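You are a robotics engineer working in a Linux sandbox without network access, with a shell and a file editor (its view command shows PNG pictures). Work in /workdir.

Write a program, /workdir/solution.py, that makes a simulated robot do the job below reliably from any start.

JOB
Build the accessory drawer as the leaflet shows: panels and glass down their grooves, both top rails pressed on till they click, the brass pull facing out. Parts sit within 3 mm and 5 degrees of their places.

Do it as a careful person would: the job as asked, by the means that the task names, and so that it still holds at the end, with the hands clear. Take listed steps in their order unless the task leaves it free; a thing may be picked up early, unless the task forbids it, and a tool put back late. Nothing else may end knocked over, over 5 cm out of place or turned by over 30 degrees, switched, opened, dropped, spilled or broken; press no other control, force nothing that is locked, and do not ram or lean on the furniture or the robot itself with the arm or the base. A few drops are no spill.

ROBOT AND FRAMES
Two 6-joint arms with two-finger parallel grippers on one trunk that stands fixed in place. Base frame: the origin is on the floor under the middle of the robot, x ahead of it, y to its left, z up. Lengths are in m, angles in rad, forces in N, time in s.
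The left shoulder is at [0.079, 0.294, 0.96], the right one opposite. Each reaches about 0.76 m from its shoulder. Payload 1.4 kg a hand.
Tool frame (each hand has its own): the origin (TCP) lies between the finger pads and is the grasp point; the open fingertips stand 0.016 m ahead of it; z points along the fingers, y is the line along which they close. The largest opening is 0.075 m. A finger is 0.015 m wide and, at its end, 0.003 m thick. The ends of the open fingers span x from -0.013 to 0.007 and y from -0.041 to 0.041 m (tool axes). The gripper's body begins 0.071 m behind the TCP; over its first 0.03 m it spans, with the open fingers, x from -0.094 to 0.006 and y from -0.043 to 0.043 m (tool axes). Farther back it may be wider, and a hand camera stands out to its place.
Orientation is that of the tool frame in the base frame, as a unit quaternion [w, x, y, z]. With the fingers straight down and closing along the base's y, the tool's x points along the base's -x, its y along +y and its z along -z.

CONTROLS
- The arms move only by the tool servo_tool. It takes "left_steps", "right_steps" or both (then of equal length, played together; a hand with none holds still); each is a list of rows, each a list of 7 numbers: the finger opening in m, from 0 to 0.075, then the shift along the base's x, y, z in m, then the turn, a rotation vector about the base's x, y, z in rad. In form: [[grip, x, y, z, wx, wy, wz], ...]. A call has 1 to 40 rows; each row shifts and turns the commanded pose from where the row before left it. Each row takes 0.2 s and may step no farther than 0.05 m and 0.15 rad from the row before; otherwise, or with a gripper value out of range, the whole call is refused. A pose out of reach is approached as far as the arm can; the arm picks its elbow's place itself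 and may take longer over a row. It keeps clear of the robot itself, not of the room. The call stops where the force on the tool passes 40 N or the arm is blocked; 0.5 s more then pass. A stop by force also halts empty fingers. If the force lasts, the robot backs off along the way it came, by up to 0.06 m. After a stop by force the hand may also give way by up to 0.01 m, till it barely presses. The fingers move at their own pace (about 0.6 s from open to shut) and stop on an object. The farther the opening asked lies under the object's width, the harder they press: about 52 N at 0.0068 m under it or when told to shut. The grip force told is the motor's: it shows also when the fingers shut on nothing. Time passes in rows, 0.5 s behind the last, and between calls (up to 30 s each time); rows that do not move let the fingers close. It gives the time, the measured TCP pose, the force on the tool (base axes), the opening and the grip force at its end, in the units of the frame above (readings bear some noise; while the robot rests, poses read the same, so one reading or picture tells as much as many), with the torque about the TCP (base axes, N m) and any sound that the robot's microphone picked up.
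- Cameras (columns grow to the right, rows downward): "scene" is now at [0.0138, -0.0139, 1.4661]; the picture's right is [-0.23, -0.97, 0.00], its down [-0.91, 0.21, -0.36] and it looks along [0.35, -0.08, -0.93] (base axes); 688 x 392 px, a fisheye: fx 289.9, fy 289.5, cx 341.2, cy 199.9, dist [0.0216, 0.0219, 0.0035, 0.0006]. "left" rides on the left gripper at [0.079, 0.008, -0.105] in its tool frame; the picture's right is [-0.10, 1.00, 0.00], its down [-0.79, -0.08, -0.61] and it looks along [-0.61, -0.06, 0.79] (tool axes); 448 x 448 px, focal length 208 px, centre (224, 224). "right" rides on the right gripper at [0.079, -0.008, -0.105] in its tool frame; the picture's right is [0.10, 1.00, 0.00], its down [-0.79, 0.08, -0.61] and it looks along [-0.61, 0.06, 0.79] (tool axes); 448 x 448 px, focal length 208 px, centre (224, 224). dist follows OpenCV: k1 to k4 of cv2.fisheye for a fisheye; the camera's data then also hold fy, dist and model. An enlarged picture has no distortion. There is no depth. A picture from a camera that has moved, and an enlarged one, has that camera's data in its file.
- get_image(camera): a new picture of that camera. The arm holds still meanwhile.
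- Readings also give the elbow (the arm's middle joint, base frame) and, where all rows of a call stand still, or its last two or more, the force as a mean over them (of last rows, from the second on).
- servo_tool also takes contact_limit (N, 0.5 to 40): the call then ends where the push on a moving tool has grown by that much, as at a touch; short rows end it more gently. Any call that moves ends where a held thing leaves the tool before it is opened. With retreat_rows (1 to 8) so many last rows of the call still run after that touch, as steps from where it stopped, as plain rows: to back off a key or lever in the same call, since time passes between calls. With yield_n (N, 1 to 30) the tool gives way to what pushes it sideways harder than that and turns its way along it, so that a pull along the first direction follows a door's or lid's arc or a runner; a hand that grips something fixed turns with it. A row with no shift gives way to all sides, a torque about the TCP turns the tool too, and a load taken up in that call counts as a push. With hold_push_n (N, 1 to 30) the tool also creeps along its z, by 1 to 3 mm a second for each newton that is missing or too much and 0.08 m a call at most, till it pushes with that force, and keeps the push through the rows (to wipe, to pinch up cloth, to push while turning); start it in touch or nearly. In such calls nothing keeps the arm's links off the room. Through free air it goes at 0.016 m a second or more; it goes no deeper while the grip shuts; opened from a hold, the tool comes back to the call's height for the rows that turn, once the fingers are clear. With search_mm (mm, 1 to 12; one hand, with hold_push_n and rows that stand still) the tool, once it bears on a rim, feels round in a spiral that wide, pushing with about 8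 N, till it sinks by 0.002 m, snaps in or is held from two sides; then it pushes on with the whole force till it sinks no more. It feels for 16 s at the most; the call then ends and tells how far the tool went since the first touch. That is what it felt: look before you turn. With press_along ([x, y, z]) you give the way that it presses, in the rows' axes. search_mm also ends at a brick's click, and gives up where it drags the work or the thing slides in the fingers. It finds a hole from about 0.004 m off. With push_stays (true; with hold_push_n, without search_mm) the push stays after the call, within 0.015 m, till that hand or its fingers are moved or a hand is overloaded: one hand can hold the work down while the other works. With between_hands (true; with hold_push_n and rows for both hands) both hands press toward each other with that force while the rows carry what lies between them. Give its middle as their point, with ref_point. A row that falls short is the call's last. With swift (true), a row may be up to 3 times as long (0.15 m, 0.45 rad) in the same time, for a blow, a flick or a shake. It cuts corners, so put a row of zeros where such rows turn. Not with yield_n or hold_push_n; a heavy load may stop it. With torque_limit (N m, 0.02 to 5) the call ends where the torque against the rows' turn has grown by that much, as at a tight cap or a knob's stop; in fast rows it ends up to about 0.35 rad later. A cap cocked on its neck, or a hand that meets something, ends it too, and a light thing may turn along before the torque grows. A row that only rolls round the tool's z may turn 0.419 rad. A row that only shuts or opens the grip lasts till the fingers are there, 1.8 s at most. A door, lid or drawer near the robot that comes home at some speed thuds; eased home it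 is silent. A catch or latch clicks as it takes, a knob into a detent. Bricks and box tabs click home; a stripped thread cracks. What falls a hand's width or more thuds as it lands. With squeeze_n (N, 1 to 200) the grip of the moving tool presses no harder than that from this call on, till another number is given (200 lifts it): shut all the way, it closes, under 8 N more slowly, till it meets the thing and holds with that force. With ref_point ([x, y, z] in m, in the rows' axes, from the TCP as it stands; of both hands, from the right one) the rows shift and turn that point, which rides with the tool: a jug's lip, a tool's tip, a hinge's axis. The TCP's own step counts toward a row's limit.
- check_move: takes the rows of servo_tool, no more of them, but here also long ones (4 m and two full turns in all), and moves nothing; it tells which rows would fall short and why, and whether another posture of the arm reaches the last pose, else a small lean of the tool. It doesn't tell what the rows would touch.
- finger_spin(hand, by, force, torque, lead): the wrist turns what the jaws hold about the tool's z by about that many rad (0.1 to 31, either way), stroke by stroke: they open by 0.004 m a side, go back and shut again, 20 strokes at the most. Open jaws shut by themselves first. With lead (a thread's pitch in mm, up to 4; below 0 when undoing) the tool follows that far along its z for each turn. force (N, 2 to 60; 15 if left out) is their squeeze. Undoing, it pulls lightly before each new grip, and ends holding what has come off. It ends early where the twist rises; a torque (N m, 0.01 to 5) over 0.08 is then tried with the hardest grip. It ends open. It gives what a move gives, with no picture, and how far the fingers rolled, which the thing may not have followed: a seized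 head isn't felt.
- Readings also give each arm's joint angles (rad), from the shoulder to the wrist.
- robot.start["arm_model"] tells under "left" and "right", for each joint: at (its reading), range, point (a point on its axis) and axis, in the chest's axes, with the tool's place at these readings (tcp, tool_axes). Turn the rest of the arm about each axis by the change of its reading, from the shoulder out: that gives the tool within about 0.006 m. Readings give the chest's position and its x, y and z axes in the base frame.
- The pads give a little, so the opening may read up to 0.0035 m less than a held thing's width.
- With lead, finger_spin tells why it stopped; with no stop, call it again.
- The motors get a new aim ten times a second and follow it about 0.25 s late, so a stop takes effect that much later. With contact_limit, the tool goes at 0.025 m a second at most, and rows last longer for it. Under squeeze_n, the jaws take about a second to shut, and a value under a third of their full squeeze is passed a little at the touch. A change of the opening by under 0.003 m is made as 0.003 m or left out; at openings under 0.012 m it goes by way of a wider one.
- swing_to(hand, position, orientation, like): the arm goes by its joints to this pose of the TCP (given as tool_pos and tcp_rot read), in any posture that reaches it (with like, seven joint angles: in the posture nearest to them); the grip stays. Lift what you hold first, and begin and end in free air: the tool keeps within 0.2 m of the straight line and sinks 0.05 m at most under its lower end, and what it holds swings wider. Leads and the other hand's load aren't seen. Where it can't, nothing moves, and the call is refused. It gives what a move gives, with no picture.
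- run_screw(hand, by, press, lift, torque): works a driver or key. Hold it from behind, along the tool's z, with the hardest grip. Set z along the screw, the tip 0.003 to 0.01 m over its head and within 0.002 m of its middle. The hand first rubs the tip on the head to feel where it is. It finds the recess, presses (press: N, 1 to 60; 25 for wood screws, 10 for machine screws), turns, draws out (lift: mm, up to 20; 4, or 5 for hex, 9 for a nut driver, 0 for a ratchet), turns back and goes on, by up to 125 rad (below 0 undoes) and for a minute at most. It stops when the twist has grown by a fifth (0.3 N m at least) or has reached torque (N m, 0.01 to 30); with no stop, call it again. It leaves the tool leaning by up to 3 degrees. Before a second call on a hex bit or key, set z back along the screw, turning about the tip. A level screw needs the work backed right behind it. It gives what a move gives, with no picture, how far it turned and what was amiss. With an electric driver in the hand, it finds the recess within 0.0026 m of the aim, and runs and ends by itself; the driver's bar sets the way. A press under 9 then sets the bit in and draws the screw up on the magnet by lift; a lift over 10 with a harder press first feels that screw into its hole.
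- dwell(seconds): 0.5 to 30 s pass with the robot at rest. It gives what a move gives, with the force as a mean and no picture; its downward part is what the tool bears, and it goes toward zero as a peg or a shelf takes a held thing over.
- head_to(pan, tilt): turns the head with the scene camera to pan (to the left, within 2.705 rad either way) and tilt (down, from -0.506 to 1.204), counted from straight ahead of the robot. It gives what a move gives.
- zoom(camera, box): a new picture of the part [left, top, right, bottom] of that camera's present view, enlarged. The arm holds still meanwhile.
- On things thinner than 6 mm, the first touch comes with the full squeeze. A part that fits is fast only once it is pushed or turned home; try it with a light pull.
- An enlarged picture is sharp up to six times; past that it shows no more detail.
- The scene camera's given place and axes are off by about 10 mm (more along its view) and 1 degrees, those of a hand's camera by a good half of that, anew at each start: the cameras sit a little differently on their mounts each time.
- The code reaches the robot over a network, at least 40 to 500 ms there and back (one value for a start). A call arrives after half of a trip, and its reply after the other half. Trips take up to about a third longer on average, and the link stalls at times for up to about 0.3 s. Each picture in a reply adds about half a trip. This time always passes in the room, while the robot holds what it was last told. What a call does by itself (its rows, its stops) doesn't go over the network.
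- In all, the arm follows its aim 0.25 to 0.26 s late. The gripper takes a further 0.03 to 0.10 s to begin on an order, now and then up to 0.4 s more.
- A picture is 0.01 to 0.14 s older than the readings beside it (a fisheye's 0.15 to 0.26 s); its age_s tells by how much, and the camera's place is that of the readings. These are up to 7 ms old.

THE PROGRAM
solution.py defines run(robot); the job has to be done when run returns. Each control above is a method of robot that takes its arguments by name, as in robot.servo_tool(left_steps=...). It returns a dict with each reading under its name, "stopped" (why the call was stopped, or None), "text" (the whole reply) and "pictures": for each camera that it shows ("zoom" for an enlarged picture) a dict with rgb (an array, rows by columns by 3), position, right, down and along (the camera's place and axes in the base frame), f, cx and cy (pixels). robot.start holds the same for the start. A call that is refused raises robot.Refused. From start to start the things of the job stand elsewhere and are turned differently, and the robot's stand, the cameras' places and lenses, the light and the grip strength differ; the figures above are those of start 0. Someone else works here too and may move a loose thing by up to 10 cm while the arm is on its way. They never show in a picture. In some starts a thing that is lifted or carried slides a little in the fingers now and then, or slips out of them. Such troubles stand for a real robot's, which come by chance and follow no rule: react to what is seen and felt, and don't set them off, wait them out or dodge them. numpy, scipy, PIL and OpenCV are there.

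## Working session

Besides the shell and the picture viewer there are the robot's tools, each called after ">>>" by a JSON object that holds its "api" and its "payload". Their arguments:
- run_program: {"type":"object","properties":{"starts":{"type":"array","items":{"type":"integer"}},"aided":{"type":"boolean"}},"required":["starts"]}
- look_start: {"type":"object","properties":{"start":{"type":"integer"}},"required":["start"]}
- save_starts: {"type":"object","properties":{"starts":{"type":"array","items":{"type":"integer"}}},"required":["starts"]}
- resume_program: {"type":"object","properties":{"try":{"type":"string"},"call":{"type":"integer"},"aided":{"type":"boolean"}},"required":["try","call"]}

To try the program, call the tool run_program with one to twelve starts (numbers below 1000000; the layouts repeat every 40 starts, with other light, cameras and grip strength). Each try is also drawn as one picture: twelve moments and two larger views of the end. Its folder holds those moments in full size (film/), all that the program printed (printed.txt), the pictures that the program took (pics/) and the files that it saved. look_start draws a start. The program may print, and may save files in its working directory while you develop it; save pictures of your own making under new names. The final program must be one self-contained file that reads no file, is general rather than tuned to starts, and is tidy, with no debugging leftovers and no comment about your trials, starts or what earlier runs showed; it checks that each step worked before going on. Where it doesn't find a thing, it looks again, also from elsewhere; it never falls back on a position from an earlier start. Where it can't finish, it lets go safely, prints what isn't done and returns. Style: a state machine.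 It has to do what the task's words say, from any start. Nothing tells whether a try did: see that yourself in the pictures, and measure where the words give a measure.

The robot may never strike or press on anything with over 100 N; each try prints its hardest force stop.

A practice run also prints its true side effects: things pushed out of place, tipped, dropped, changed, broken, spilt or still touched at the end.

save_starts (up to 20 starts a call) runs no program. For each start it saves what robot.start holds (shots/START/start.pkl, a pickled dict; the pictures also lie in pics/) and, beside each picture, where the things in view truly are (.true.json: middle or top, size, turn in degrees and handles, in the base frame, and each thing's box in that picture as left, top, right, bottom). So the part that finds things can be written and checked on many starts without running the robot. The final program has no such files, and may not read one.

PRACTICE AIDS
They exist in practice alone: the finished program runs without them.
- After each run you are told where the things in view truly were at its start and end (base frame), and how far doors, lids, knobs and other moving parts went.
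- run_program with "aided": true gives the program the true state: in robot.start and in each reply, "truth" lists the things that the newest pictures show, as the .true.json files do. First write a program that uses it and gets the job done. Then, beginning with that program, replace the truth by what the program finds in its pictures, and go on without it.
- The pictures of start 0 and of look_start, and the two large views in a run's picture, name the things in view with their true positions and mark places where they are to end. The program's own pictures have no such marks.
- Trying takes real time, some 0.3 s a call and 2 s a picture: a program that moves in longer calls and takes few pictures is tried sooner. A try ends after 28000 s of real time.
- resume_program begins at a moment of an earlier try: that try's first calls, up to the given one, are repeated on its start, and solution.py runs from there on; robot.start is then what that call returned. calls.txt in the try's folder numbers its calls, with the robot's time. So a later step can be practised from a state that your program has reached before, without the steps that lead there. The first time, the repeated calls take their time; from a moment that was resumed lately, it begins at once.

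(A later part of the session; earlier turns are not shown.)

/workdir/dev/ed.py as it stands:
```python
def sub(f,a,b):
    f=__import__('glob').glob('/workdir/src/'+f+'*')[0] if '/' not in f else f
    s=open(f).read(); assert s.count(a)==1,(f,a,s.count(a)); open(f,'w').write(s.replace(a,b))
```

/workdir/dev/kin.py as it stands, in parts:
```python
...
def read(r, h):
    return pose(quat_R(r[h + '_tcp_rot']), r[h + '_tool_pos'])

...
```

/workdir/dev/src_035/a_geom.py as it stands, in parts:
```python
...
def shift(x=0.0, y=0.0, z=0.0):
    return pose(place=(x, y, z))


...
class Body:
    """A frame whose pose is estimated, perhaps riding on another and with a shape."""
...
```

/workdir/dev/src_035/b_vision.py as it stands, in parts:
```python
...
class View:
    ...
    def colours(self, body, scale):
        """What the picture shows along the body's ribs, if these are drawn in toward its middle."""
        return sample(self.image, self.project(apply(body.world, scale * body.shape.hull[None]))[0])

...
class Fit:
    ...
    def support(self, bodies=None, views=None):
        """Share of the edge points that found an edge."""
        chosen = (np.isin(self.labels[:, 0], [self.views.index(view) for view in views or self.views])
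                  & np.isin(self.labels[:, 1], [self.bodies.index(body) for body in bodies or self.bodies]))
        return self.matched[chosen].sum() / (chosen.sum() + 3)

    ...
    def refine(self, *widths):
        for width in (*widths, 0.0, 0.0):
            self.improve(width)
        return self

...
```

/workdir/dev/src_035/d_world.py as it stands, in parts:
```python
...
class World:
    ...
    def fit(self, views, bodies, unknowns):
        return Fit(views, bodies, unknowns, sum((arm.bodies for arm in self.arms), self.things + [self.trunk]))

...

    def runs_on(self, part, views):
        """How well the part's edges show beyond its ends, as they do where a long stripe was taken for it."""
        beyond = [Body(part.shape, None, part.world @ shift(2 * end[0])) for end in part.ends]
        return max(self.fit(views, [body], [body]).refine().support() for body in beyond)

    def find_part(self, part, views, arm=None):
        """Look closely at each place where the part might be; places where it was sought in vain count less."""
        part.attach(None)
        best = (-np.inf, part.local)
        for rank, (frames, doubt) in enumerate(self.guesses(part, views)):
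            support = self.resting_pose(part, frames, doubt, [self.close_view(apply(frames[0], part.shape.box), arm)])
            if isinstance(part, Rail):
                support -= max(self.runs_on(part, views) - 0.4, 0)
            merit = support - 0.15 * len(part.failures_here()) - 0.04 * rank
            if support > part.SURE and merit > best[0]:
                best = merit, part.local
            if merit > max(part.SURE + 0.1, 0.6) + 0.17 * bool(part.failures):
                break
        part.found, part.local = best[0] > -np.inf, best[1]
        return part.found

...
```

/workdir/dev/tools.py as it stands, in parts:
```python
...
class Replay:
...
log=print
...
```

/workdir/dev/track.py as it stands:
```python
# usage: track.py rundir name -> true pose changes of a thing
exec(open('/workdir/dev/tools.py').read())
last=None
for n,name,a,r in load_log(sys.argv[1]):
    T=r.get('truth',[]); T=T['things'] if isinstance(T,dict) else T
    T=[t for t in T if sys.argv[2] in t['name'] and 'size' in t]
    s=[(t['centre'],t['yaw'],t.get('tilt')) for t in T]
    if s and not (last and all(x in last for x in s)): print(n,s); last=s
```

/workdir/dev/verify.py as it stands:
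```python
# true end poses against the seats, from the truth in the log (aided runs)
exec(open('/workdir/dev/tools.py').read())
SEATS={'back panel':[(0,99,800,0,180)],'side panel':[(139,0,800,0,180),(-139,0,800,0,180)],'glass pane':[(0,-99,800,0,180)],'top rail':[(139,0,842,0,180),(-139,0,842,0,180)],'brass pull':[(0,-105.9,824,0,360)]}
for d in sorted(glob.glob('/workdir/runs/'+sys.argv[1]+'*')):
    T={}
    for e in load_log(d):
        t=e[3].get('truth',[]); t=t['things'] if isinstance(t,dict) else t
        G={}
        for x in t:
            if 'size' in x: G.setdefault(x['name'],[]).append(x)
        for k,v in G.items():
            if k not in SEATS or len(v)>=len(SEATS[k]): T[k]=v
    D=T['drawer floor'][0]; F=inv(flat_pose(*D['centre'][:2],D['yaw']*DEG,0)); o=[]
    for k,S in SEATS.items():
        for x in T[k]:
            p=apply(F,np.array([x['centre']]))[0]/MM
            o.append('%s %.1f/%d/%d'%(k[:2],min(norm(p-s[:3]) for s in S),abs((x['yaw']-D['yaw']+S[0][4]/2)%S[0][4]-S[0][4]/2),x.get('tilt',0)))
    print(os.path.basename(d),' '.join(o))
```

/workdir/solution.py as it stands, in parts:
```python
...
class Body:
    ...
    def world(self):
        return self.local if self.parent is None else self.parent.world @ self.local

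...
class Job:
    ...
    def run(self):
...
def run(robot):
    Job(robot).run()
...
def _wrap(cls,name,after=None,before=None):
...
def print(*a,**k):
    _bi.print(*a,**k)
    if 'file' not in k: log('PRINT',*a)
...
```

>>> {"api": "run_program", "payload": {"starts": [124,125,126,127,128,129,130,131,132,133,134,135], "aided": true}}

```text
start 124: the program ran to its end; ended at 751 s after 549 calls; force stops 0; side effects: none; picture: runs/036_start124/film.png
truly, at the start (base frame, m): drawer floor middle [0.389, -0.028, 0.796], turned -179.0 degrees; side panel middle [0.397, 0.141, 0.784], turned -89.0 degrees; side panel middle [0.396, 0.206, 0.784], turned -89.0 degrees; back panel middle [0.371, -0.355, 0.784], turned 1.0 degrees; glass pane middle [0.37, -0.29, 0.784], turned 1.0 degrees; brass pull middle [0.246, 0.304, 0.756], turned 25.0 degrees; top rail middle [0.414, 0.359, 0.754], turned -112.0 degrees; top rail middle [0.337, -0.415, 0.762], turned -89.0 degrees; grey work board middle [0.369, -0.075, 0.752], turned -89.0 degrees; white lounge t-shirt middle [0.688, -0.133, 0.784], its own corners (two of the hem, then the upper outer ends) [[0.782, -0.125, 0.743], [0.678, -0.151, 0.742], [0.769, -0.004, 0.752], [0.757, -0.192, 0.741]], the middle of its top edge [0.578, -0.101, 0.745], 12% lying open
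truly, at the end (base frame, m): drawer floor middle [0.362, -0.079, 0.796], turned -156.0 degrees; side panel middle [0.235, -0.136, 0.8], turned -155.0 degrees; side panel middle [0.489, -0.023, 0.8], turned -156.0 degrees; back panel middle [0.403, -0.169, 0.8], turned 24.0 degrees; glass pane middle [0.32, 0.011, 0.8], turned 24.0 degrees; brass pull middle [0.317, 0.017, 0.824], turned -156.0 degrees; top rail middle [0.488, -0.022, 0.842], turned -156.0 degrees; top rail middle [0.235, -0.136, 0.842], turned 24.0 degrees
The drawer is built.

start 125: the program ran to its end; ended at 703 s after 478 calls; force stops 0; side effects: none; picture: runs/036_start125/film.png
truly, at the start (base frame, m): drawer floor middle [0.429, -0.092, 0.796], turned -91.0 degrees; side panel middle [0.463, 0.123, 0.784], turned -91.0 degrees; side panel middle [0.463, 0.188, 0.784], turned -91.0 degrees; back panel middle [0.425, -0.372, 0.784], turned -1.0 degrees; glass pane middle [0.426, -0.307, 0.784], turned -1.0 degrees; brass pull middle [0.274, 0.118, 0.758], turned -154.0 degrees; top rail middle [0.459, 0.319, 0.758], turned 35.0 degrees; top rail middle [0.454, -0.451, 0.762], turned -105.0 degrees; grey work board middle [0.429, -0.092, 0.752], turned -91.0 degrees
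truly, at the end (base frame, m): drawer floor middle [0.429, -0.092, 0.796], turned -91.0 degrees; side panel middle [0.428, -0.23, 0.8], turned -91.0 degrees; side panel middle [0.431, 0.047, 0.8], turned -91.0 degrees; back panel middle [0.528, -0.094, 0.8], turned 89.0 degrees; glass pane middle [0.33, -0.091, 0.8], turned 89.0 degrees; brass pull middle [0.323, -0.09, 0.824], turned -91.0 degrees; top rail middle [0.431, 0.047, 0.842], turned 89.0 degrees; top rail middle [0.427, -0.231, 0.842], turned -91.0 degrees
check: the back panel does not sit in its place
The drawer is built.

start 126: the program ran to its end; ended at 1117 s after 592 calls; force stops 0; side effects: none; picture: runs/036_start126/film.png
truly, at the start (base frame, m): drawer floor middle [0.54, -0.123, 0.796], turned -90.0 degrees; side panel middle [0.57, 0.092, 0.784], turned -90.0 degrees; side panel middle [0.569, 0.157, 0.784], turned -90.0 degrees; back panel middle [0.54, -0.403, 0.784], turned 0.0 degrees; glass pane middle [0.54, -0.338, 0.784], turned 0.0 degrees; brass pull middle [0.51, 0.288, 0.756], turned -113.0 degrees; top rail middle [0.539, 0.232, 0.762], turned -90.0 degrees; top rail middle [0.493, -0.452, 0.76], turned -95.0 degrees; grey work board middle [0.54, -0.123, 0.752], turned -90.0 degrees
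truly, at the end (base frame, m): drawer floor middle [0.493, -0.124, 0.796], turned -128.0 degrees; side panel middle [0.408, -0.234, 0.8], turned -128.0 degrees; side panel middle [0.577, -0.014, 0.8], turned -128.0 degrees; back panel middle [0.571, -0.185, 0.8], turned 53.0 degrees; glass pane middle [0.414, -0.064, 0.8], turned 52.0 degrees; brass pull middle [0.408, -0.06, 0.824], turned -128.0 degrees; top rail middle [0.577, -0.014, 0.842], turned -127.0 degrees; top rail middle [0.408, -0.235, 0.842], turned -128.0 degrees
grasp: the fingers did not shut squarely on the second top rail
grasp: the fingers did not shut squarely on the second top rail
grasp: the fingers did not shut squarely on the second top rail
The drawer is built.

start 127: the program ran to its end; ended at 740 s after 521 calls; force stops 0; side effects: none; picture: runs/036_start127/film.png
truly, at the start (base frame, m): drawer floor middle [0.455, -0.059, 0.796], turned -179.0 degrees; side panel middle [0.469, 0.13, 0.784], turned -90.0 degrees; side panel middle [0.468, 0.195, 0.784], turned -90.0 degrees; back panel middle [0.442, -0.365, 0.784], turned 0.0 degrees; glass pane middle [0.441, -0.3, 0.784], turned 0.0 degrees; brass pull middle [0.288, 0.243, 0.756], turned -69.0 degrees; top rail middle [0.438, 0.27, 0.762], turned -90.0 degrees; top rail middle [0.401, -0.491, 0.758], turned 47.0 degrees; grey work board middle [0.44, -0.085, 0.752], turned -90.0 degrees
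truly, at the end (base frame, m): drawer floor middle [0.389, -0.087, 0.796], turned -131.0 degrees; side panel middle [0.297, -0.192, 0.8], turned -131.0 degrees; side panel middle [0.481, 0.016, 0.8], turned -132.0 degrees; back panel middle [0.464, -0.152, 0.8], turned 49.0 degrees; glass pane middle [0.314, -0.023, 0.8], turned 49.0 degrees; brass pull middle [0.309, -0.018, 0.824], turned -131.0 degrees; top rail middle [0.48, 0.017, 0.842], turned -131.0 degrees; top rail middle [0.297, -0.192, 0.842], turned 49.0 degrees
approach: the brass pull is not where it was seen
lift: the left arm was stopped: stopped in row 6 (left hand): the held thing left the tool; the commanded pose is now the measured one
The drawer is built.

start 128: the program ran to its end; ended at 615 s after 547 calls; force stops 0; side effects: none; picture: runs/036_start128/film.png
truly, at the start (base frame, m): drawer floor middle [0.396, -0.02, 0.796], turned 17.0 degrees; side panel middle [0.415, 0.176, 0.784], turned -89.0 degrees; side panel middle [0.414, 0.241, 0.784], turned -89.0 degrees; back panel middle [0.389, -0.319, 0.784], turned 1.0 degrees; glass pane middle [0.389, -0.254, 0.784], turned 1.0 degrees; brass pull middle [0.251, 0.167, 0.756], turned -168.0 degrees; top rail middle [0.397, 0.392, 0.755], turned -131.0 degrees; top rail middle [0.39, -0.472, 0.755], turned -155.0 degrees; grey work board middle [0.387, -0.039, 0.752], turned -89.0 degrees; olive lounge shorts middle [0.699, 0.185, 0.77], its own corners (two of the hem, then the upper outer ends) [[0.748, 0.176, 0.741], [0.744, 0.287, 0.741], [0.627, 0.31, 0.744], [0.602, 0.168, 0.743]], the middle of its top edge [0.676, 0.266, 0.741], 19% lying open
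truly, at the end (base frame, m): drawer floor middle [0.395, -0.02, 0.796], turned 17.0 degrees; side panel middle [0.529, 0.019, 0.8], turned -163.0 degrees; side panel middle [0.262, -0.061, 0.8], turned -163.0 degrees; back panel middle [0.367, 0.075, 0.8], turned 17.0 degrees; glass pane middle [0.425, -0.115, 0.8], turned 17.0 degrees; brass pull middle [0.427, -0.122, 0.824], turned 17.0 degrees; top rail middle [0.528, 0.02, 0.842], turned -163.0 degrees; top rail middle [0.263, -0.061, 0.842], turned 17.0 degrees
approach: the brass pull is not where it was seen
The drawer is built.

start 129: the program ran to its end; ended at 562 s after 460 calls; force stops 0; side effects: none; picture: runs/036_start129/film.png
truly, at the start (base frame, m): drawer floor middle [0.41, -0.123, 0.796], turned 79.0 degrees; side panel middle [0.419, 0.111, 0.784], turned -90.0 degrees; side panel middle [0.419, 0.176, 0.784], turned -90.0 degrees; back panel middle [0.384, -0.383, 0.784], turned 0.0 degrees; glass pane middle [0.385, -0.318, 0.784], turned 0.0 degrees; brass pull middle [0.232, 0.098, 0.756], turned 18.0 degrees; top rail middle [0.404, 0.339, 0.755], turned 38.0 degrees; top rail middle [0.371, -0.514, 0.754], turned -176.0 degrees; grey work board middle [0.387, -0.103, 0.752], turned -90.0 degrees; white lounge t-shirt middle [0.688, -0.182, 0.784], its own corners (two of the hem, then the upper outer ends) [[0.782, -0.174, 0.743], [0.678, -0.2, 0.742], [0.769, -0.053, 0.752], [0.757, -0.242, 0.741]], the middle of its top edge [0.578, -0.15, 0.745], 12% lying open
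truly, at the end (base frame, m): drawer floor middle [0.41, -0.123, 0.796], turned 79.0 degrees; side panel middle [0.385, -0.259, 0.8], turned -101.0 degrees; side panel middle [0.436, 0.014, 0.8], turned -101.0 degrees; back panel middle [0.312, -0.106, 0.8], turned 79.0 degrees; glass pane middle [0.507, -0.14, 0.8], turned 79.0 degrees; brass pull middle [0.514, -0.141, 0.824], turned 79.0 degrees; top rail middle [0.435, 0.014, 0.842], turned 79.0 degrees; top rail middle [0.384, -0.259, 0.842], turned -100.0 degrees
The drawer is built.

start 130: the program ran to its end; ended at 558 s after 543 calls; force stops 0; side effects: none; picture: runs/036_start130/film.png
truly, at the start (base frame, m): drawer floor middle [0.367, 0.0, 0.796], turned 178.0 degrees; side panel middle [0.401, 0.241, 0.784], turned -91.0 degrees; side panel middle [0.401, 0.306, 0.784], turned -91.0 degrees; back panel middle [0.365, -0.253, 0.784], turned -1.0 degrees; glass pane middle [0.366, -0.188, 0.784], turned -1.0 degrees; brass pull middle [0.247, 0.23, 0.756], turned 163.0 degrees; top rail middle [0.372, 0.45, 0.756], turned 140.0 degrees; top rail middle [0.348, -0.412, 0.755], turned 126.0 degrees; grey work board middle [0.368, 0.027, 0.752], turned -91.0 degrees
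truly, at the end (base frame, m): drawer floor middle [0.367, 0.0, 0.796], turned 178.0 degrees; side panel middle [0.228, 0.003, 0.8], turned 178.0 degrees; side panel middle [0.506, -0.005, 0.8], turned 178.0 degrees; back panel middle [0.365, -0.099, 0.8], turned -2.0 degrees; glass pane middle [0.369, 0.099, 0.8], turned -1.0 degrees; brass pull middle [0.369, 0.105, 0.824], turned 179.0 degrees; top rail middle [0.506, -0.004, 0.842], turned -2.0 degrees; top rail middle [0.228, 0.003, 0.842], turned 178.0 degrees
lift: the right arm was stopped: stopped in row 6 (right hand): the held thing left the tool; the commanded pose is now the measured one
The drawer is built.

start 131: the program ran to its end; ended at 657 s after 446 calls; force stops 0; side effects: none; picture: runs/036_start131/film.png
truly, at the start (base frame, m): drawer floor middle [0.425, -0.19, 0.796], turned -90.0 degrees; side panel middle [0.455, 0.025, 0.784], turned -90.0 degrees; side panel middle [0.455, 0.09, 0.784], turned -90.0 degrees; back panel middle [0.425, -0.47, 0.784], turned 0.0 degrees; glass pane middle [0.425, -0.405, 0.784], turned 0.0 degrees; brass pull middle [0.278, 0.153, 0.756], turned -118.0 degrees; top rail middle [0.419, 0.254, 0.754], turned 125.0 degrees; top rail middle [0.428, -0.601, 0.754], turned 105.0 degrees; grey work board middle [0.425, -0.19, 0.752], turned -90.0 degrees
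truly, at the end (base frame, m): drawer floor middle [0.425, -0.19, 0.796], turned -90.0 degrees; side panel middle [0.425, -0.329, 0.8], turned -90.0 degrees; side panel middle [0.426, -0.051, 0.8], turned -90.0 degrees; back panel middle [0.525, -0.189, 0.8], turned 90.0 degrees; glass pane middle [0.326, -0.189, 0.8], turned 90.0 degrees; brass pull middle [0.319, -0.189, 0.824], turned -90.0 degrees; top rail middle [0.425, -0.051, 0.842], turned 90.0 degrees; top rail middle [0.425, -0.329, 0.842], turned 90.0 degrees
The drawer is built.

start 132: the program ran to its end; ended at 632 s after 536 calls; force stops 0; side effects: none; picture: runs/036_start132/film.png
truly, at the start (base frame, m): drawer floor middle [0.473, -0.058, 0.796], turned 81.0 degrees; side panel middle [0.468, 0.151, 0.784], turned -90.0 degrees; side panel middle [0.468, 0.216, 0.784], turned -90.0 degrees; back panel middle [0.44, -0.344, 0.784], turned 0.0 degrees; glass pane middle [0.439, -0.279, 0.784], turned 0.0 degrees; brass pull middle [0.297, -0.023, 0.756], turned -3.0 degrees; top rail middle [0.479, 0.363, 0.754], turned -125.0 degrees; top rail middle [0.35, -0.455, 0.76], turned 108.0 degrees; grey work board middle [0.439, -0.064, 0.752], turned -90.0 degrees
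truly, at the end (base frame, m): drawer floor middle [0.388, -0.064, 0.796], turned 62.0 degrees; side panel middle [0.452, 0.06, 0.8], turned -118.0 degrees; side panel middle [0.324, -0.187, 0.8], turned -118.0 degrees; back panel middle [0.3, -0.017, 0.8], turned 62.0 degrees; glass pane middle [0.476, -0.11, 0.8], turned 62.0 degrees; brass pull middle [0.482, -0.113, 0.824], turned 62.0 degrees; top rail middle [0.453, 0.06, 0.842], turned -118.0 degrees; top rail middle [0.324, -0.187, 0.842], turned 62.0 degrees
The drawer is built.

start 133: the program ran to its end; ended at 887 s after 603 calls; force stops 0; side effects: none; picture: runs/036_start133/film.png
truly, at the start (base frame, m): drawer floor middle [0.455, 0.066, 0.796], turned -178.0 degrees; side panel middle [0.47, 0.23, 0.784], turned -91.0 degrees; side panel middle [0.471, 0.295, 0.784], turned -91.0 degrees; back panel middle [0.433, -0.264, 0.784], turned -1.0 degrees; glass pane middle [0.434, -0.199, 0.784], turned -1.0 degrees; brass pull middle [0.286, 0.325, 0.756], turned -120.0 degrees; top rail middle [0.451, 0.451, 0.755], turned 47.0 degrees; top rail middle [0.38, -0.417, 0.754], turned 72.0 degrees; grey work board middle [0.437, 0.016, 0.752], turned -91.0 degrees
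truly, at the end (base frame, m): drawer floor middle [0.386, 0.018, 0.796], turned -135.0 degrees; side panel middle [0.288, -0.081, 0.8], turned -135.0 degrees; side panel middle [0.485, 0.116, 0.8], turned 46.0 degrees; back panel middle [0.457, -0.051, 0.8], turned 45.0 degrees; glass pane middle [0.316, 0.088, 0.8], turned 45.0 degrees; brass pull middle [0.31, 0.093, 0.824], turned -135.0 degrees; top rail middle [0.484, 0.117, 0.842], turned 45.0 degrees; top rail middle [0.288, -0.081, 0.842], turned 45.0 degrees
carry: the left arm was stopped: stopped in row 5 (left hand): the held thing left the tool; the commanded pose is now the measured one
solution.py:2428: UserWarning: Gimbal lock detected. Setting third angle to zero since it is not possible to uniquely determine all angles.
  _wrap(Job,'approach',None,lambda j: (log(j.robot.n,'%.0fs'%j.robot.t,'APPROACH'), j.task.giver and (_task(0,j.task),log('   meeting',show(j.task.thing.world)))))
carry: the right arm was stopped: stopped in row 9 (right hand): the held thing left the tool; the commanded pose is now the measured one
carry: the right arm was stopped: stopped in row 11 (right hand): the held thing left the tool; the commanded pose is now the measured one
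The drawer is built.

start 134: the program ran to its end; ended at 606 s after 513 calls; force stops 0; side effects: none; picture: runs/036_start134/film.png
truly, at the start (base frame, m): drawer floor middle [0.468, -0.217, 0.796], turned -77.0 degrees; side panel middle [0.451, 0.02, 0.784], turned -89.0 degrees; side panel middle [0.45, 0.085, 0.784], turned -89.0 degrees; back panel middle [0.433, -0.475, 0.784], turned 1.0 degrees; glass pane middle [0.431, -0.41, 0.784], turned 1.0 degrees; brass pull middle [0.299, 0.096, 0.756], turned -175.0 degrees; top rail middle [0.501, 0.209, 0.754], turned -76.0 degrees; top rail middle [0.355, -0.58, 0.759], turned -85.0 degrees; grey work board middle [0.426, -0.195, 0.752], turned -89.0 degrees
truly, at the end (base frame, m): drawer floor middle [0.374, -0.194, 0.796], turned -136.0 degrees; side panel middle [0.273, -0.29, 0.8], turned -136.0 degrees; side panel middle [0.476, -0.099, 0.8], turned -136.0 degrees; back panel middle [0.443, -0.265, 0.8], turned 44.0 degrees; glass pane middle [0.305, -0.123, 0.8], turned 44.0 degrees; brass pull middle [0.3, -0.118, 0.824], turned -136.0 degrees; top rail middle [0.475, -0.098, 0.842], turned -137.0 degrees; top rail middle [0.273, -0.29, 0.842], turned -136.0 degrees
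The drawer is built.

start 135: the program ran to its end; ended at 588 s after 476 calls; force stops 0; side effects: none; picture: runs/036_start135/film.png
truly, at the start (base frame, m): drawer floor middle [0.494, -0.112, 0.796], turned -174.0 degrees; side panel middle [0.505, 0.175, 0.784], turned -90.0 degrees; side panel middle [0.505, 0.24, 0.784], turned -90.0 degrees; back panel middle [0.475, -0.32, 0.784], turned 0.0 degrees; glass pane middle [0.475, -0.255, 0.784], turned 0.0 degrees; brass pull middle [0.323, 0.247, 0.756], turned 68.0 degrees; top rail middle [0.496, 0.328, 0.76], turned 74.0 degrees; top rail middle [0.434, -0.483, 0.754], turned -12.0 degrees; grey work board middle [0.475, -0.04, 0.752], turned -90.0 degrees
truly, at the end (base frame, m): drawer floor middle [0.423, -0.038, 0.796], turned -131.0 degrees; side panel middle [0.332, -0.144, 0.8], turned -131.0 degrees; side panel middle [0.515, 0.066, 0.8], turned -131.0 degrees; back panel middle [0.499, -0.103, 0.8], turned 49.0 degrees; glass pane middle [0.348, 0.028, 0.8], turned 49.0 degrees; brass pull middle [0.344, 0.032, 0.824], turned -131.0 degrees; top rail middle [0.514, 0.067, 0.842], turned 49.0 degrees; top rail middle [0.332, -0.143, 0.842], turned 49.0 degrees
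The drawer is built.
```

```bash
cd /workdir && export OMP_NUM_THREADS=1 && python3 dev/verify.py 036 | cut -c1-200; grep -B12 -A3 "PRINT check" runs/036_start125/dbg.txt | cut -c1-170; grep "TASK second top\|grip 0.0[0-2]\|PRINT" runs/036_start126/dbg.txt | sed -n '/second top/,$p' | cut -c1-150
```

```text
036_start124 ba 0.9/0/0 si 0.5/1/0 si 0.5/0/0 gl 1.8/0/0 to 1.1/0/0 to 0.5/0/0 br 2.1/0/3
036_start125 ba 0.3/0/0 si 1.7/0/0 si 0.4/0/0 gl 0.7/0/1 to 0.4/0/0 to 0.4/0/0 br 0.2/0/4
036_start126 ba 0.1/1/0 si 0.7/0/0 si 1.6/0/0 gl 1.4/0/0 to 1.6/1/0 to 1.6/0/0 br 2.0/0/4
036_start127 ba 0.3/0/0 si 0.8/0/0 si 2.1/1/0 gl 1.0/0/0 to 0.9/0/0 to 0.8/0/0 br 0.5/0/3
036_start128 ba 1.0/0/0 si 2.0/0/0 si 0.4/0/0 gl 1.1/0/1 to 0.6/0/0 to 1.0/0/0 br 1.3/0/4
036_start129 ba 2.1/0/0 si 1.6/0/0 si 0.8/0/0 gl 1.9/0/0 to 1.6/0/0 to 0.7/1/0 br 2.2/0/3
036_start130 ba 1.5/0/0 si 1.9/0/0 si 0.2/0/0 gl 1.5/1/0 to 0.9/0/0 to 1.9/0/0 br 1.9/1/3
036_start131 ba 1.4/0/0 si 0.0/0/0 si 1.0/0/0 gl 1.0/0/1 to 0.0/0/0 to 0.0/0/0 br 1.0/0/4
036_start132 ba 0.8/0/0 si 1.8/0/0 si 1.3/0/0 gl 0.8/0/0 to 1.3/0/0 to 1.3/0/0 br 0.9/0/3
036_start133 ba 1.4/0/0 si 0.8/0/0 si 0.8/1/0 gl 0.0/0/0 to 0.8/0/0 to 0.8/0/0 br 1.1/0/3
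036_start134 ba 0.3/0/0 si 1.2/0/0 si 2.5/0/0 gl 0.3/0/1 to 1.2/1/0 to 1.2/0/0 br 0.5/0/4
036_start135 ba 1.3/0/0 si 1.1/0/0 si 1.2/0/0 gl 1.1/0/0 to 0.2/0/0 to 0.2/0/0 br 1.1/0/3
   58 obs l[0.2 0.8 -0.5|5.3 -5.0 -4.6] M 92/94/96 T 92/81/76 d[0.0 -0.2 0.1|0.3 -0.2 -0.5]
      OFF [ 0.7  0.  61.9  0.7  0.5 62.7] roll -0.3 lead [ 1. -0.  4.] inhand [0.1 -0.5 -0.1|0.5 -0.8 -5.1]
58 85s LOWER
   62 obs l[0.2 0.8 -0.5|5.3 -5.2 -4.7] M 64/86/81 T 96/96/94 d[-1.0 0.2 0.0|0.0 -0.1 0.1]
      OFF [ 0.2 -0.9  0.7  0.2 -0.7  1.7] roll -1.0 lead [ 1. -1. -1.] inhand [-0.0 -0.3 -0.1|-1.0 -0.9 -5.0]
   66 obs l[0.3 0.8 -0.4|5.3 -5.3 -4.8] M 62/86/82 T 91/87/82 d[-1.1 0.1 0.0|-0.0 -0.2 0.3]
      OFF [ 0.1 -1.  -0.   0.1 -0.8  0.8] roll -1.1 lead [ 1. -0. -6.] inhand [-0.1 -0.2 -0.1|-0.9 -0.8 -4.7]
66 93s RELEASE
   grip 0.0326
69 101s CHECK
   72 obs l[0.4 0.9 -0.5|5.5 -5.5 -4.7] M 76/86/82 T 90/54/62 d[-0.6 0.1 0.0|0.0 0.5 2.3]
      OFF [0.  0.  3.4 0.  0.2 3.7] roll -0.6 lead [0. 0. 0.] inhand [0.0 -0.2 -0.2|-1.1 1.1 -55.2]
PRINT check: the back panel does not sit in its place
72 101s RECOVER
   grip 0.0326
74 107s LOOK_ROUND
TASK second top rail right to board take (-0.0 16.0 0.0 | y-180.0 p0.0 r-90.0) goal (410.0 -45.0 12.0 | y90.0 p0.0 r48.0) ()
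PRINT grasp: the fingers did not shut squarely on the second top rail
   grip 0.0269
TASK second top rail right to board take (-0.0 16.0 0.0 | y-180.0 p0.0 r-90.0) goal (410.0 -45.0 12.0 | y90.0 p0.0 r48.0) ()
PRINT grasp: the fingers did not shut squarely on the second top rail
   grip 0.0269
TASK second top rail right to board take (-0.0 16.0 0.0 | y-180.0 p0.0 r-90.0) goal (410.0 -45.0 12.0 | y90.0 p0.0 r48.0) ()
PRINT grasp: the fingers did not shut squarely on the second top rail
   grip 0.0269
   grip 0.0218
   grip 0.0073
   grip 0.0073
   grip 0.0073
   grip 0.0036
   grip 0.0277
   grip 0.0207
TASK second top rail right to drawer floor take (-1.9 0.0 12.4 | y-0.0 p-7.0 r180.0) goal (139.0 0.0 94.0 | y-90.0 p0.0 r0.0) ()
   grip 0.021
   grip 0.0238
PRINT The drawer is built.
```

```bash
cd /workdir && export OMP_NUM_THREADS=1 && grep "best second top" runs/036_start126/dbg.txt | cut -c1-90 | head -22; grep -A9 "TASK second top" runs/036_start126/dbg.txt | head -12 | cut -c1-140; python3 dev/track.py runs/036_start126 "top rail" 2>&1 | tail -8 | cut -c1-200
```

```text
   25 best second top rail 0.63 (414.9 -80.7 756.7 | y90.6 p-2.4 r37.2)
   26 best second top rail 0.77 (410.6 -153.8 752.2 | y88.3 p1.7 r61.8)
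   27 best second top rail 0.53 (462.3 517.2 755.3 | y0.8 p2.1 r-0.9)
   28 best second top rail 0.79 (410.4 -112.9 753.4 | y89.3 p-0.2 r62.0)
   51 best second top rail 0.79 (405.1 -152.9 763.6 | y88.4 p1.5 r61.6)
   52 best second top rail 0.60 (414.4 -80.9 759.3 | y90.4 p-2.1 r36.2)
   53 best second top rail 0.62 (412.4 -154.4 756.9 | y88.0 p2.4 r45.3)
   54 best second top rail 0.50 (458.6 517.4 755.1 | y-1.3 p-0.8 r-0.9)
   55 best second top rail 0.80 (411.8 -112.4 752.1 | y89.2 p0.2 r62.1)
   82 best second top rail 0.62 (414.8 -111.3 762.9 | y88.9 p-0.1 r47.2)
   83 best second top rail 0.75 (416.7 -122.4 752.9 | y88.8 p0.1 r61.5)
   84 best second top rail 0.78 (416.2 -153.2 753.0 | y87.7 p2.1 r61.2)
   85 best second top rail 0.81 (416.3 -82.3 755.7 | y90.6 p-3.1 r61.1)
   86 best second top rail 0.53 (458.7 517.5 755.0 | y-1.2 p-0.7 r-0.9)
   107 best second top rail 0.81 (413.6 -120.7 759.1 | y89.1 p-0.4 r61.2)
   108 best second top rail 0.78 (417.0 -122.0 752.7 | y88.8 p0.1 r61.5)
   109 best second top rail 0.61 (416.9 -158.2 758.3 | y87.5 p2.6 r45.4)
   110 best second top rail 0.62 (420.5 -80.2 757.4 | y90.3 p-2.6 r39.5)
   111 best second top rail 0.51 (459.5 517.6 754.8 | y-0.8 p-0.1 r-0.8)
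   149 best second top rail 0.15 (413.0 -119.0 760.7 | y89.6 p-0.3 r-26.5)
   150 best second top rail 0.51 (462.3 518.4 753.7 | y0.2 p1.3 r-0.7)
   151 best second top rail 0.49 (501.2 521.8 757.3 | y-0.8 p-0.0 r35.3)
TASK second top rail right to board take (-0.0 16.0 0.0 | y-180.0 p0.0 r-90.0) goal (410.0 -45.0 12.0 | y90.0 p0.0 r48.0) ()
29 12s APPROACH
   31 obs r[0.5 -0.7 1.1|-3.0 9.2 -10.0] M 77 T 83 d[4.9 -0.0 -0.0|-1.8 -0.1 1.7]
32 72s DESCEND
   34 obs r[0.4 -0.6 0.9|-3.8 10.0 -9.1] M 82 T 82 d[5.0 0.3 0.0|0.4 -0.1 1.7]
   36 obs r[0.6 -0.6 0.8|-4.1 10.7 -8.1] M 87 T 81 d[1.0 0.1 0.0|-0.0 -0.1 0.2]
   38 obs r[0.6 -0.7 0.8|-3.8 10.8 -7.5] M 86 T 74 d[2.1 0.1 0.0|0.0 -0.1 0.8]
38 81s GRASP
   grip 0.0
PRINT grasp: the fingers did not shut squarely on the second top rail
--
TASK second top rail right to board take (-0.0 16.0 0.0 | y-180.0 p0.0 r-90.0) goal (410.0 -45.0 12.0 | y90.0 p0.0 r48.0) ()
478 [([0.577, -0.014, 0.842], -127.0, 0), ([0.491, -0.452, 0.789], -94.0, 13)]
481 [([0.577, -0.014, 0.842], -127.0, 0), ([0.406, -0.239, 0.885], -128.0, 2)]
488 [([0.577, -0.014, 0.842], -127.0, 0), ([0.406, -0.239, 0.885], -128.0, 1)]
490 [([0.577, -0.014, 0.842], -127.0, 0), ([0.409, -0.234, 0.863], -128.0, 1)]
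494 [([0.577, -0.014, 0.842], -127.0, 0), ([0.408, -0.234, 0.854], -128.0, 0)]
502 [([0.577, -0.014, 0.842], -127.0, 0), ([0.408, -0.234, 0.845], -128.0, 0)]
506 [([0.577, -0.014, 0.842], -127.0, 0), ([0.408, -0.234, 0.843], -128.0, 0)]
511 [([0.577, -0.014, 0.842], -127.0, 0), ([0.408, -0.235, 0.842], -128.0, 0)]
```

```bash
cd /workdir && export OMP_NUM_THREADS=1 && grep "best second top" runs/036_start126/dbg.txt | cut -c1-90 | tail -9;  grep "SEARCH" runs/036_start126/dbg.txt; python3 dev/pics.py runs/036_start126 3 450 7 8 28; sed -n '/^class Plan/,$p' src/b_vision.py
```

```text
   150 best second top rail 0.51 (462.3 518.4 753.7 | y0.2 p1.3 r-0.7)
   151 best second top rail 0.49 (501.2 521.8 757.3 | y-0.8 p-0.0 r35.3)
   152 best second top rail 0.48 (429.4 519.6 752.2 | y-0.2 p0.8 r-0.5)
   153 best second top rail 0.56 (390.4 -51.9 756.9 | y52.0 p-0.1 r44.2)
   202 best second top rail 0.98 (479.8 -452.4 757.8 | y174.7 p2.1 r18.4)
   262 best second top rail 0.98 (478.0 -450.8 760.2 | y174.6 p1.9 r18.5)
   350 best second top rail 0.98 (478.2 -450.8 760.1 | y174.6 p1.8 r18.4)
   414 best second top rail 0.98 (477.7 -451.4 760.4 | y175.6 p1.7 r20.8)
   466 best second top rail 0.98 (477.9 -451.4 760.1 | y175.6 p1.7 r20.7)
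class Plan:
    """Pictures laid onto a level plane, to search a whole area for an outline."""

    def __init__(self, views, height, area, cell):
        self.xs, self.ys = (np.arange(low, high, cell) for low, high in area)
        self.cell, self.height = cell, height
        grid = np.stack(np.meshgrid(self.xs, self.ys, [height], indexing='ij'), -1)[:, :, 0]
        self.colour = np.zeros(grid.shape, np.float32)
        self.slopes = np.zeros((2, *grid.shape), np.float32)
        inside = np.full(grid.shape[:2], 3.0)
        for view in views:
            pixels, depth = view.project(grid)
            blur = max(0.3, 0.4 * cell * view.lens['f'] / np.median(depth))
            colour = sample(cv2.GaussianBlur(view.image, (0, 0), blur), pixels)
            border = np.minimum(pixels, view.size - pixels).min(2)
            better = (border > inside) & (depth > 0)
            inside[better], self.colour[better] = border[better], colour[better]
            for axis in (0, 1):
                self.slopes[axis][better] = cv2.Scharr(np.log(colour + 20), -1, axis, 1 - axis)[better] / 32

    def blank(self, eye, blocks):
        """Wipe out what the eye sees of these blocks."""
        mask = np.zeros(self.colour.shape[:2], np.uint8)
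        for corners in blocks:
            shadow = eye + (corners - eye) * (self.height - eye[2]) / (corners[:, 2:] - eye[2])
            cells = (shadow[:, 1::-1] - [self.ys[0], self.xs[0]]) / self.cell
            cv2.fillConvexPoly(mask, cv2.convexHull(np.round(cells).astype(np.int32)), 1)
        self.slopes[:, cv2.dilate(mask, np.ones((3, 3), np.uint8)) > 0] = 0

    def edge_maps(self, tint):
        """For sixteen outward directions, how much each cell looks like such a border."""
        maps = []
        for angle in np.arange(16) * np.pi / 8:
            across = self.slopes[0] * np.cos(angle) + self.slopes[1] * np.sin(angle)
            lengthwise = norm(self.slopes[1] * np.cos(angle) - self.slopes[0] * np.sin(angle))
            edge = norm(across) ** 2 / (norm(across) ** 2 + 0.07 ** 2 + 6 * lengthwise ** 2)
            edge *= 0.75 - 0.25 * np.tanh(across @ tint)
            maps.append(cv2.GaussianBlur(edge.astype(np.float32), (0, 0), 0.7))
        return maps

    def hole_map(self):
        """How much each cell looks like a small dark spot, or lies near one."""
        light = np.log(self.colour[..., 0] + 20)
        ring = np.round(5 * MM / self.cell * np.array([rot_z(a)[:2, 0] for a in np.arange(8) * np.pi / 4]))
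        depth = np.min([np.roll(light, step, (0, 1)) for step in ring.astype(int)], 0) - light
        depth *= self.slopes.any((0, 3))
        return cv2.GaussianBlur(cv2.dilate(np.clip(3 * depth, 0, 1), np.ones((3, 3))), (0, 0), 1)

    def find(self, half, tint, yaws, count, cue=0, spots=()):
        """Best places (x, y, yaw) of a rectangle whose sides show and end at its corners, with the cue at these spots."""
        probes = [(np.array([x, y, 0]), None, 5) for x, y in spots]
        for side, (depth, span) in enumerate([half, half[::-1]] * 2):
            turn, weight = rot_z(side * np.pi / 2), np.sqrt(span)
            inner = np.linspace(-0.85, 0.85, int(1.5 * weight) + 1) * span
            probes += [(turn @ [depth, at, 0], 4 * side, weight / len(inner)) for at in inner]
            probes += [(turn @ [depth, s * (span + beyond), 0], 4 * side, -weight / 10)
                       for s in (-1, 1) for beyond in (10, 20)]
        pad = int((np.hypot(*half) + 30) * MM / self.cell)
        maps = [np.pad(m, pad) for m in self.edge_maps(tint) + [cue * self.slopes.any((0, 3))]]
        rows, columns = self.colour.shape[:2]
        best, best_yaw = np.zeros((2, rows, columns), np.float32)
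        for yaw in yaws:
            score, turn = np.zeros((rows, columns), np.float32), rot_z(yaw) * MM / self.cell
            for point, facing, weight in probes:
                i, j = np.round((turn @ point)[:2]).astype(int) + pad
                layer = maps[-1 if facing is None else (facing + round(yaw * 8 / np.pi)) % 16]
                score += np.float32(weight) * layer[i:i + rows, j:j + columns]
            best_yaw[score > best] = yaw
            best = np.maximum(best, score)
        places = []
        for _ in range(count):
            i, j = np.unravel_index(best.argmax(), best.shape)
            places.append((self.xs[i], self.ys[j], best_yaw[i, j]))
            cv2.circle(best, (int(j), int(i)), int(min(20, half[0] / 2) * MM / self.cell), 0, -1)
        return places
```

View /tmp/a.png

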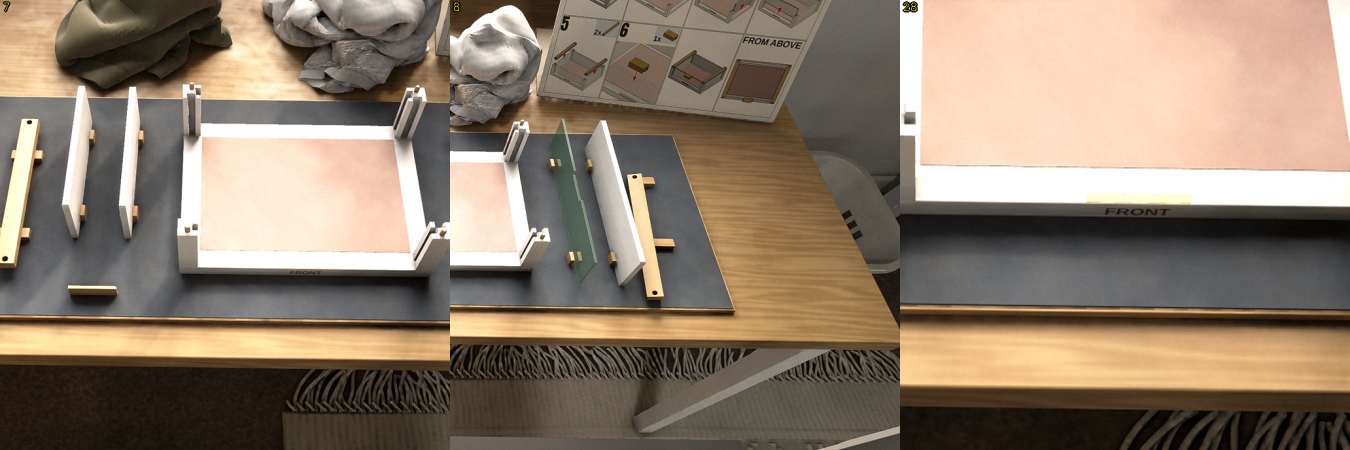

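```bash
cd /workdir && export OMP_NUM_THREADS=1 && grep -A4 "^def tinge" src/b_vision.py; grep -A8 "def colours" src/b_vision.py; cat > dev/ends.py <<'E'
# colour of every rail fit
exec(open('/workdir/dev/tools.py').read())
import re
out=[]
for d in sys.argv[1:]:
    exec(compile(open(d+'/solution.py').read(),'solution.py','exec'))
    last=int([l for l in open(d+'/dbg.txt') if 'PLAN' in l][0].split()[0])
    R=Replay(d); Recorder=lambda r:r; log=lambda *a:None
    def after(w,r,b,fr,dd,v):
        if isinstance(b,Rail) and r>0.68:
            c=v[0].colours(b,0.7)+10; q=np.log(c[...,0]/c[...,2])
            _bi.print('%.2f %.2f %s %d %.2f roll %.0f'%(q.mean(),(q>0.15).mean(),d[5:],R.n,r,np.degrees(np.arccos(b.world[2,2]))),flush=True)
    _wrap(World,'best_pose',after)
    R.log=R.log[:last]
    try: run(R)
    except EndOfLog as e: pass
E
timeout 560 python3 dev/ends.py runs/036_* runs/029_* runs/028_* > /tmp/e1.txt 2>&1 & timeout 560 python3 dev/ends.py runs/035_* runs/032_* runs/026_* > /tmp/e2.txt 2>&1; wait; cat /tmp/e1.txt /tmp/e2.txt | wc -l; cat /tmp/e1.txt /tmp/e2.txt | sort -n | head -14
```

```text
def tinge(colours, tint):
    return np.tanh(colours @ tint / (colours.sum(-1) + 30) / 3)


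def ray_hits(eye, points, planes, reach=1.0, shrink=0.3 * MM):
    def colours(self, body, scale):
        """What the picture shows along the body's ribs, if these are drawn in toward its middle."""
        return sample(self.image, self.project(apply(body.world, scale * body.shape.hull[None]))[0])

    def covers(self, body, pixels):
        lens, frame = self.lens, self.camera.world
        rays = np.c_[(pixels + 0.5 - [lens['cx'], lens['cy']]) / lens['f'], np.ones(len(pixels))]
        return ray_hits(frame[:3, 3], apply(frame, rays), body.planes, 5.0, 0.0)

181
-0.20 0.00 028_start73 28 0.70 roll 65






                  ^^^^^
                  ^^^^^
                  ^^^^^
                  ^^^^^
                  ^^^^^
                  ^^^^^
      ^^^^^^^^^^^^
```

```bash
cd /workdir && cat /tmp/e1.txt /tmp/e2.txt | grep roll | grep start | wc -l; cat /tmp/e1.txt /tmp/e2.txt | grep " roll [0-9]" | sort -n | head -14; grep -h Error /tmp/e[12].txt
```

```text
127
-0.20 0.00 028_start73 28 0.70 roll 65
0.00 0.00 029_start81 26 0.97 roll 6
0.00 0.00 032_start81 25 0.97 roll 6
0.03 0.00 029_start79 24 0.98 roll 7
0.07 0.00 032_start91 25 0.96 roll 4
0.08 0.21 029_start86 36 0.97 roll 1
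0.09 0.21 028_start67 25 0.98 roll 4
0.09 0.21 036_start126 24 0.98 roll 1
0.09 0.25 036_start126 28 0.79 roll 62
0.10 0.15 032_start96 24 0.97 roll 1
0.11 0.36 036_start126 26 0.77 roll 62
0.12 0.27 036_start131 25 0.96 roll 4
0.12 0.38 035_start121 25 0.98 roll 7
0.14 0.29 028_start74 24 0.98 roll 4
AttributeError: 'View' object has no attribute 'colours'
AttributeError: 'View' object has no attribute 'colours'
AttributeError: 'View' object has no attribute 'colours'
AttributeError: 'View' object has no attribute 'colours'
AttributeError: 'View' object has no attribute 'colours'
AttributeError: 'View' object has no attribute 'colours'
```

```bash
cd /workdir && export OMP_NUM_THREADS=1 && python3 - <<'E'
exec(open('dev/ed.py').read())
sub('d_','''    def runs_on(self, part, views):
        """How well the part's edges show beyond its ends, as they do where a long stripe was taken for it."""
        beyond = [Body(part.shape, None, part.world @ shift(2 * end[0])) for end in part.ends]
        return max(self.fit(views, [body], [body]).refine().support() for body in beyond)
''','''    def mere_stripe(self, rail, views):
        """How much speaks against a rail here: edges that run on past its ends, or holes turned aside without a mishap."""
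        beyond = [Body(rail.shape, None, rail.world @ shift(2 * end[0])) for end in rail.ends]
        runs_on = max(self.fit(views, [body], [body]).refine().support() for body in beyond)
        return max(runs_on - 0.4, 0) + 0.15 * (abs(rail.world[2, 2]) < 0.75 and not rail.failures)
''')
sub('d_','''support -= max(self.runs_on(part, views) - 0.4, 0)''','''support -= self.mere_stripe(part, views)''')
E
dev/mk 2>&1 | tail -1; cp -r src dev/src_037
```

```text
(no output)
```

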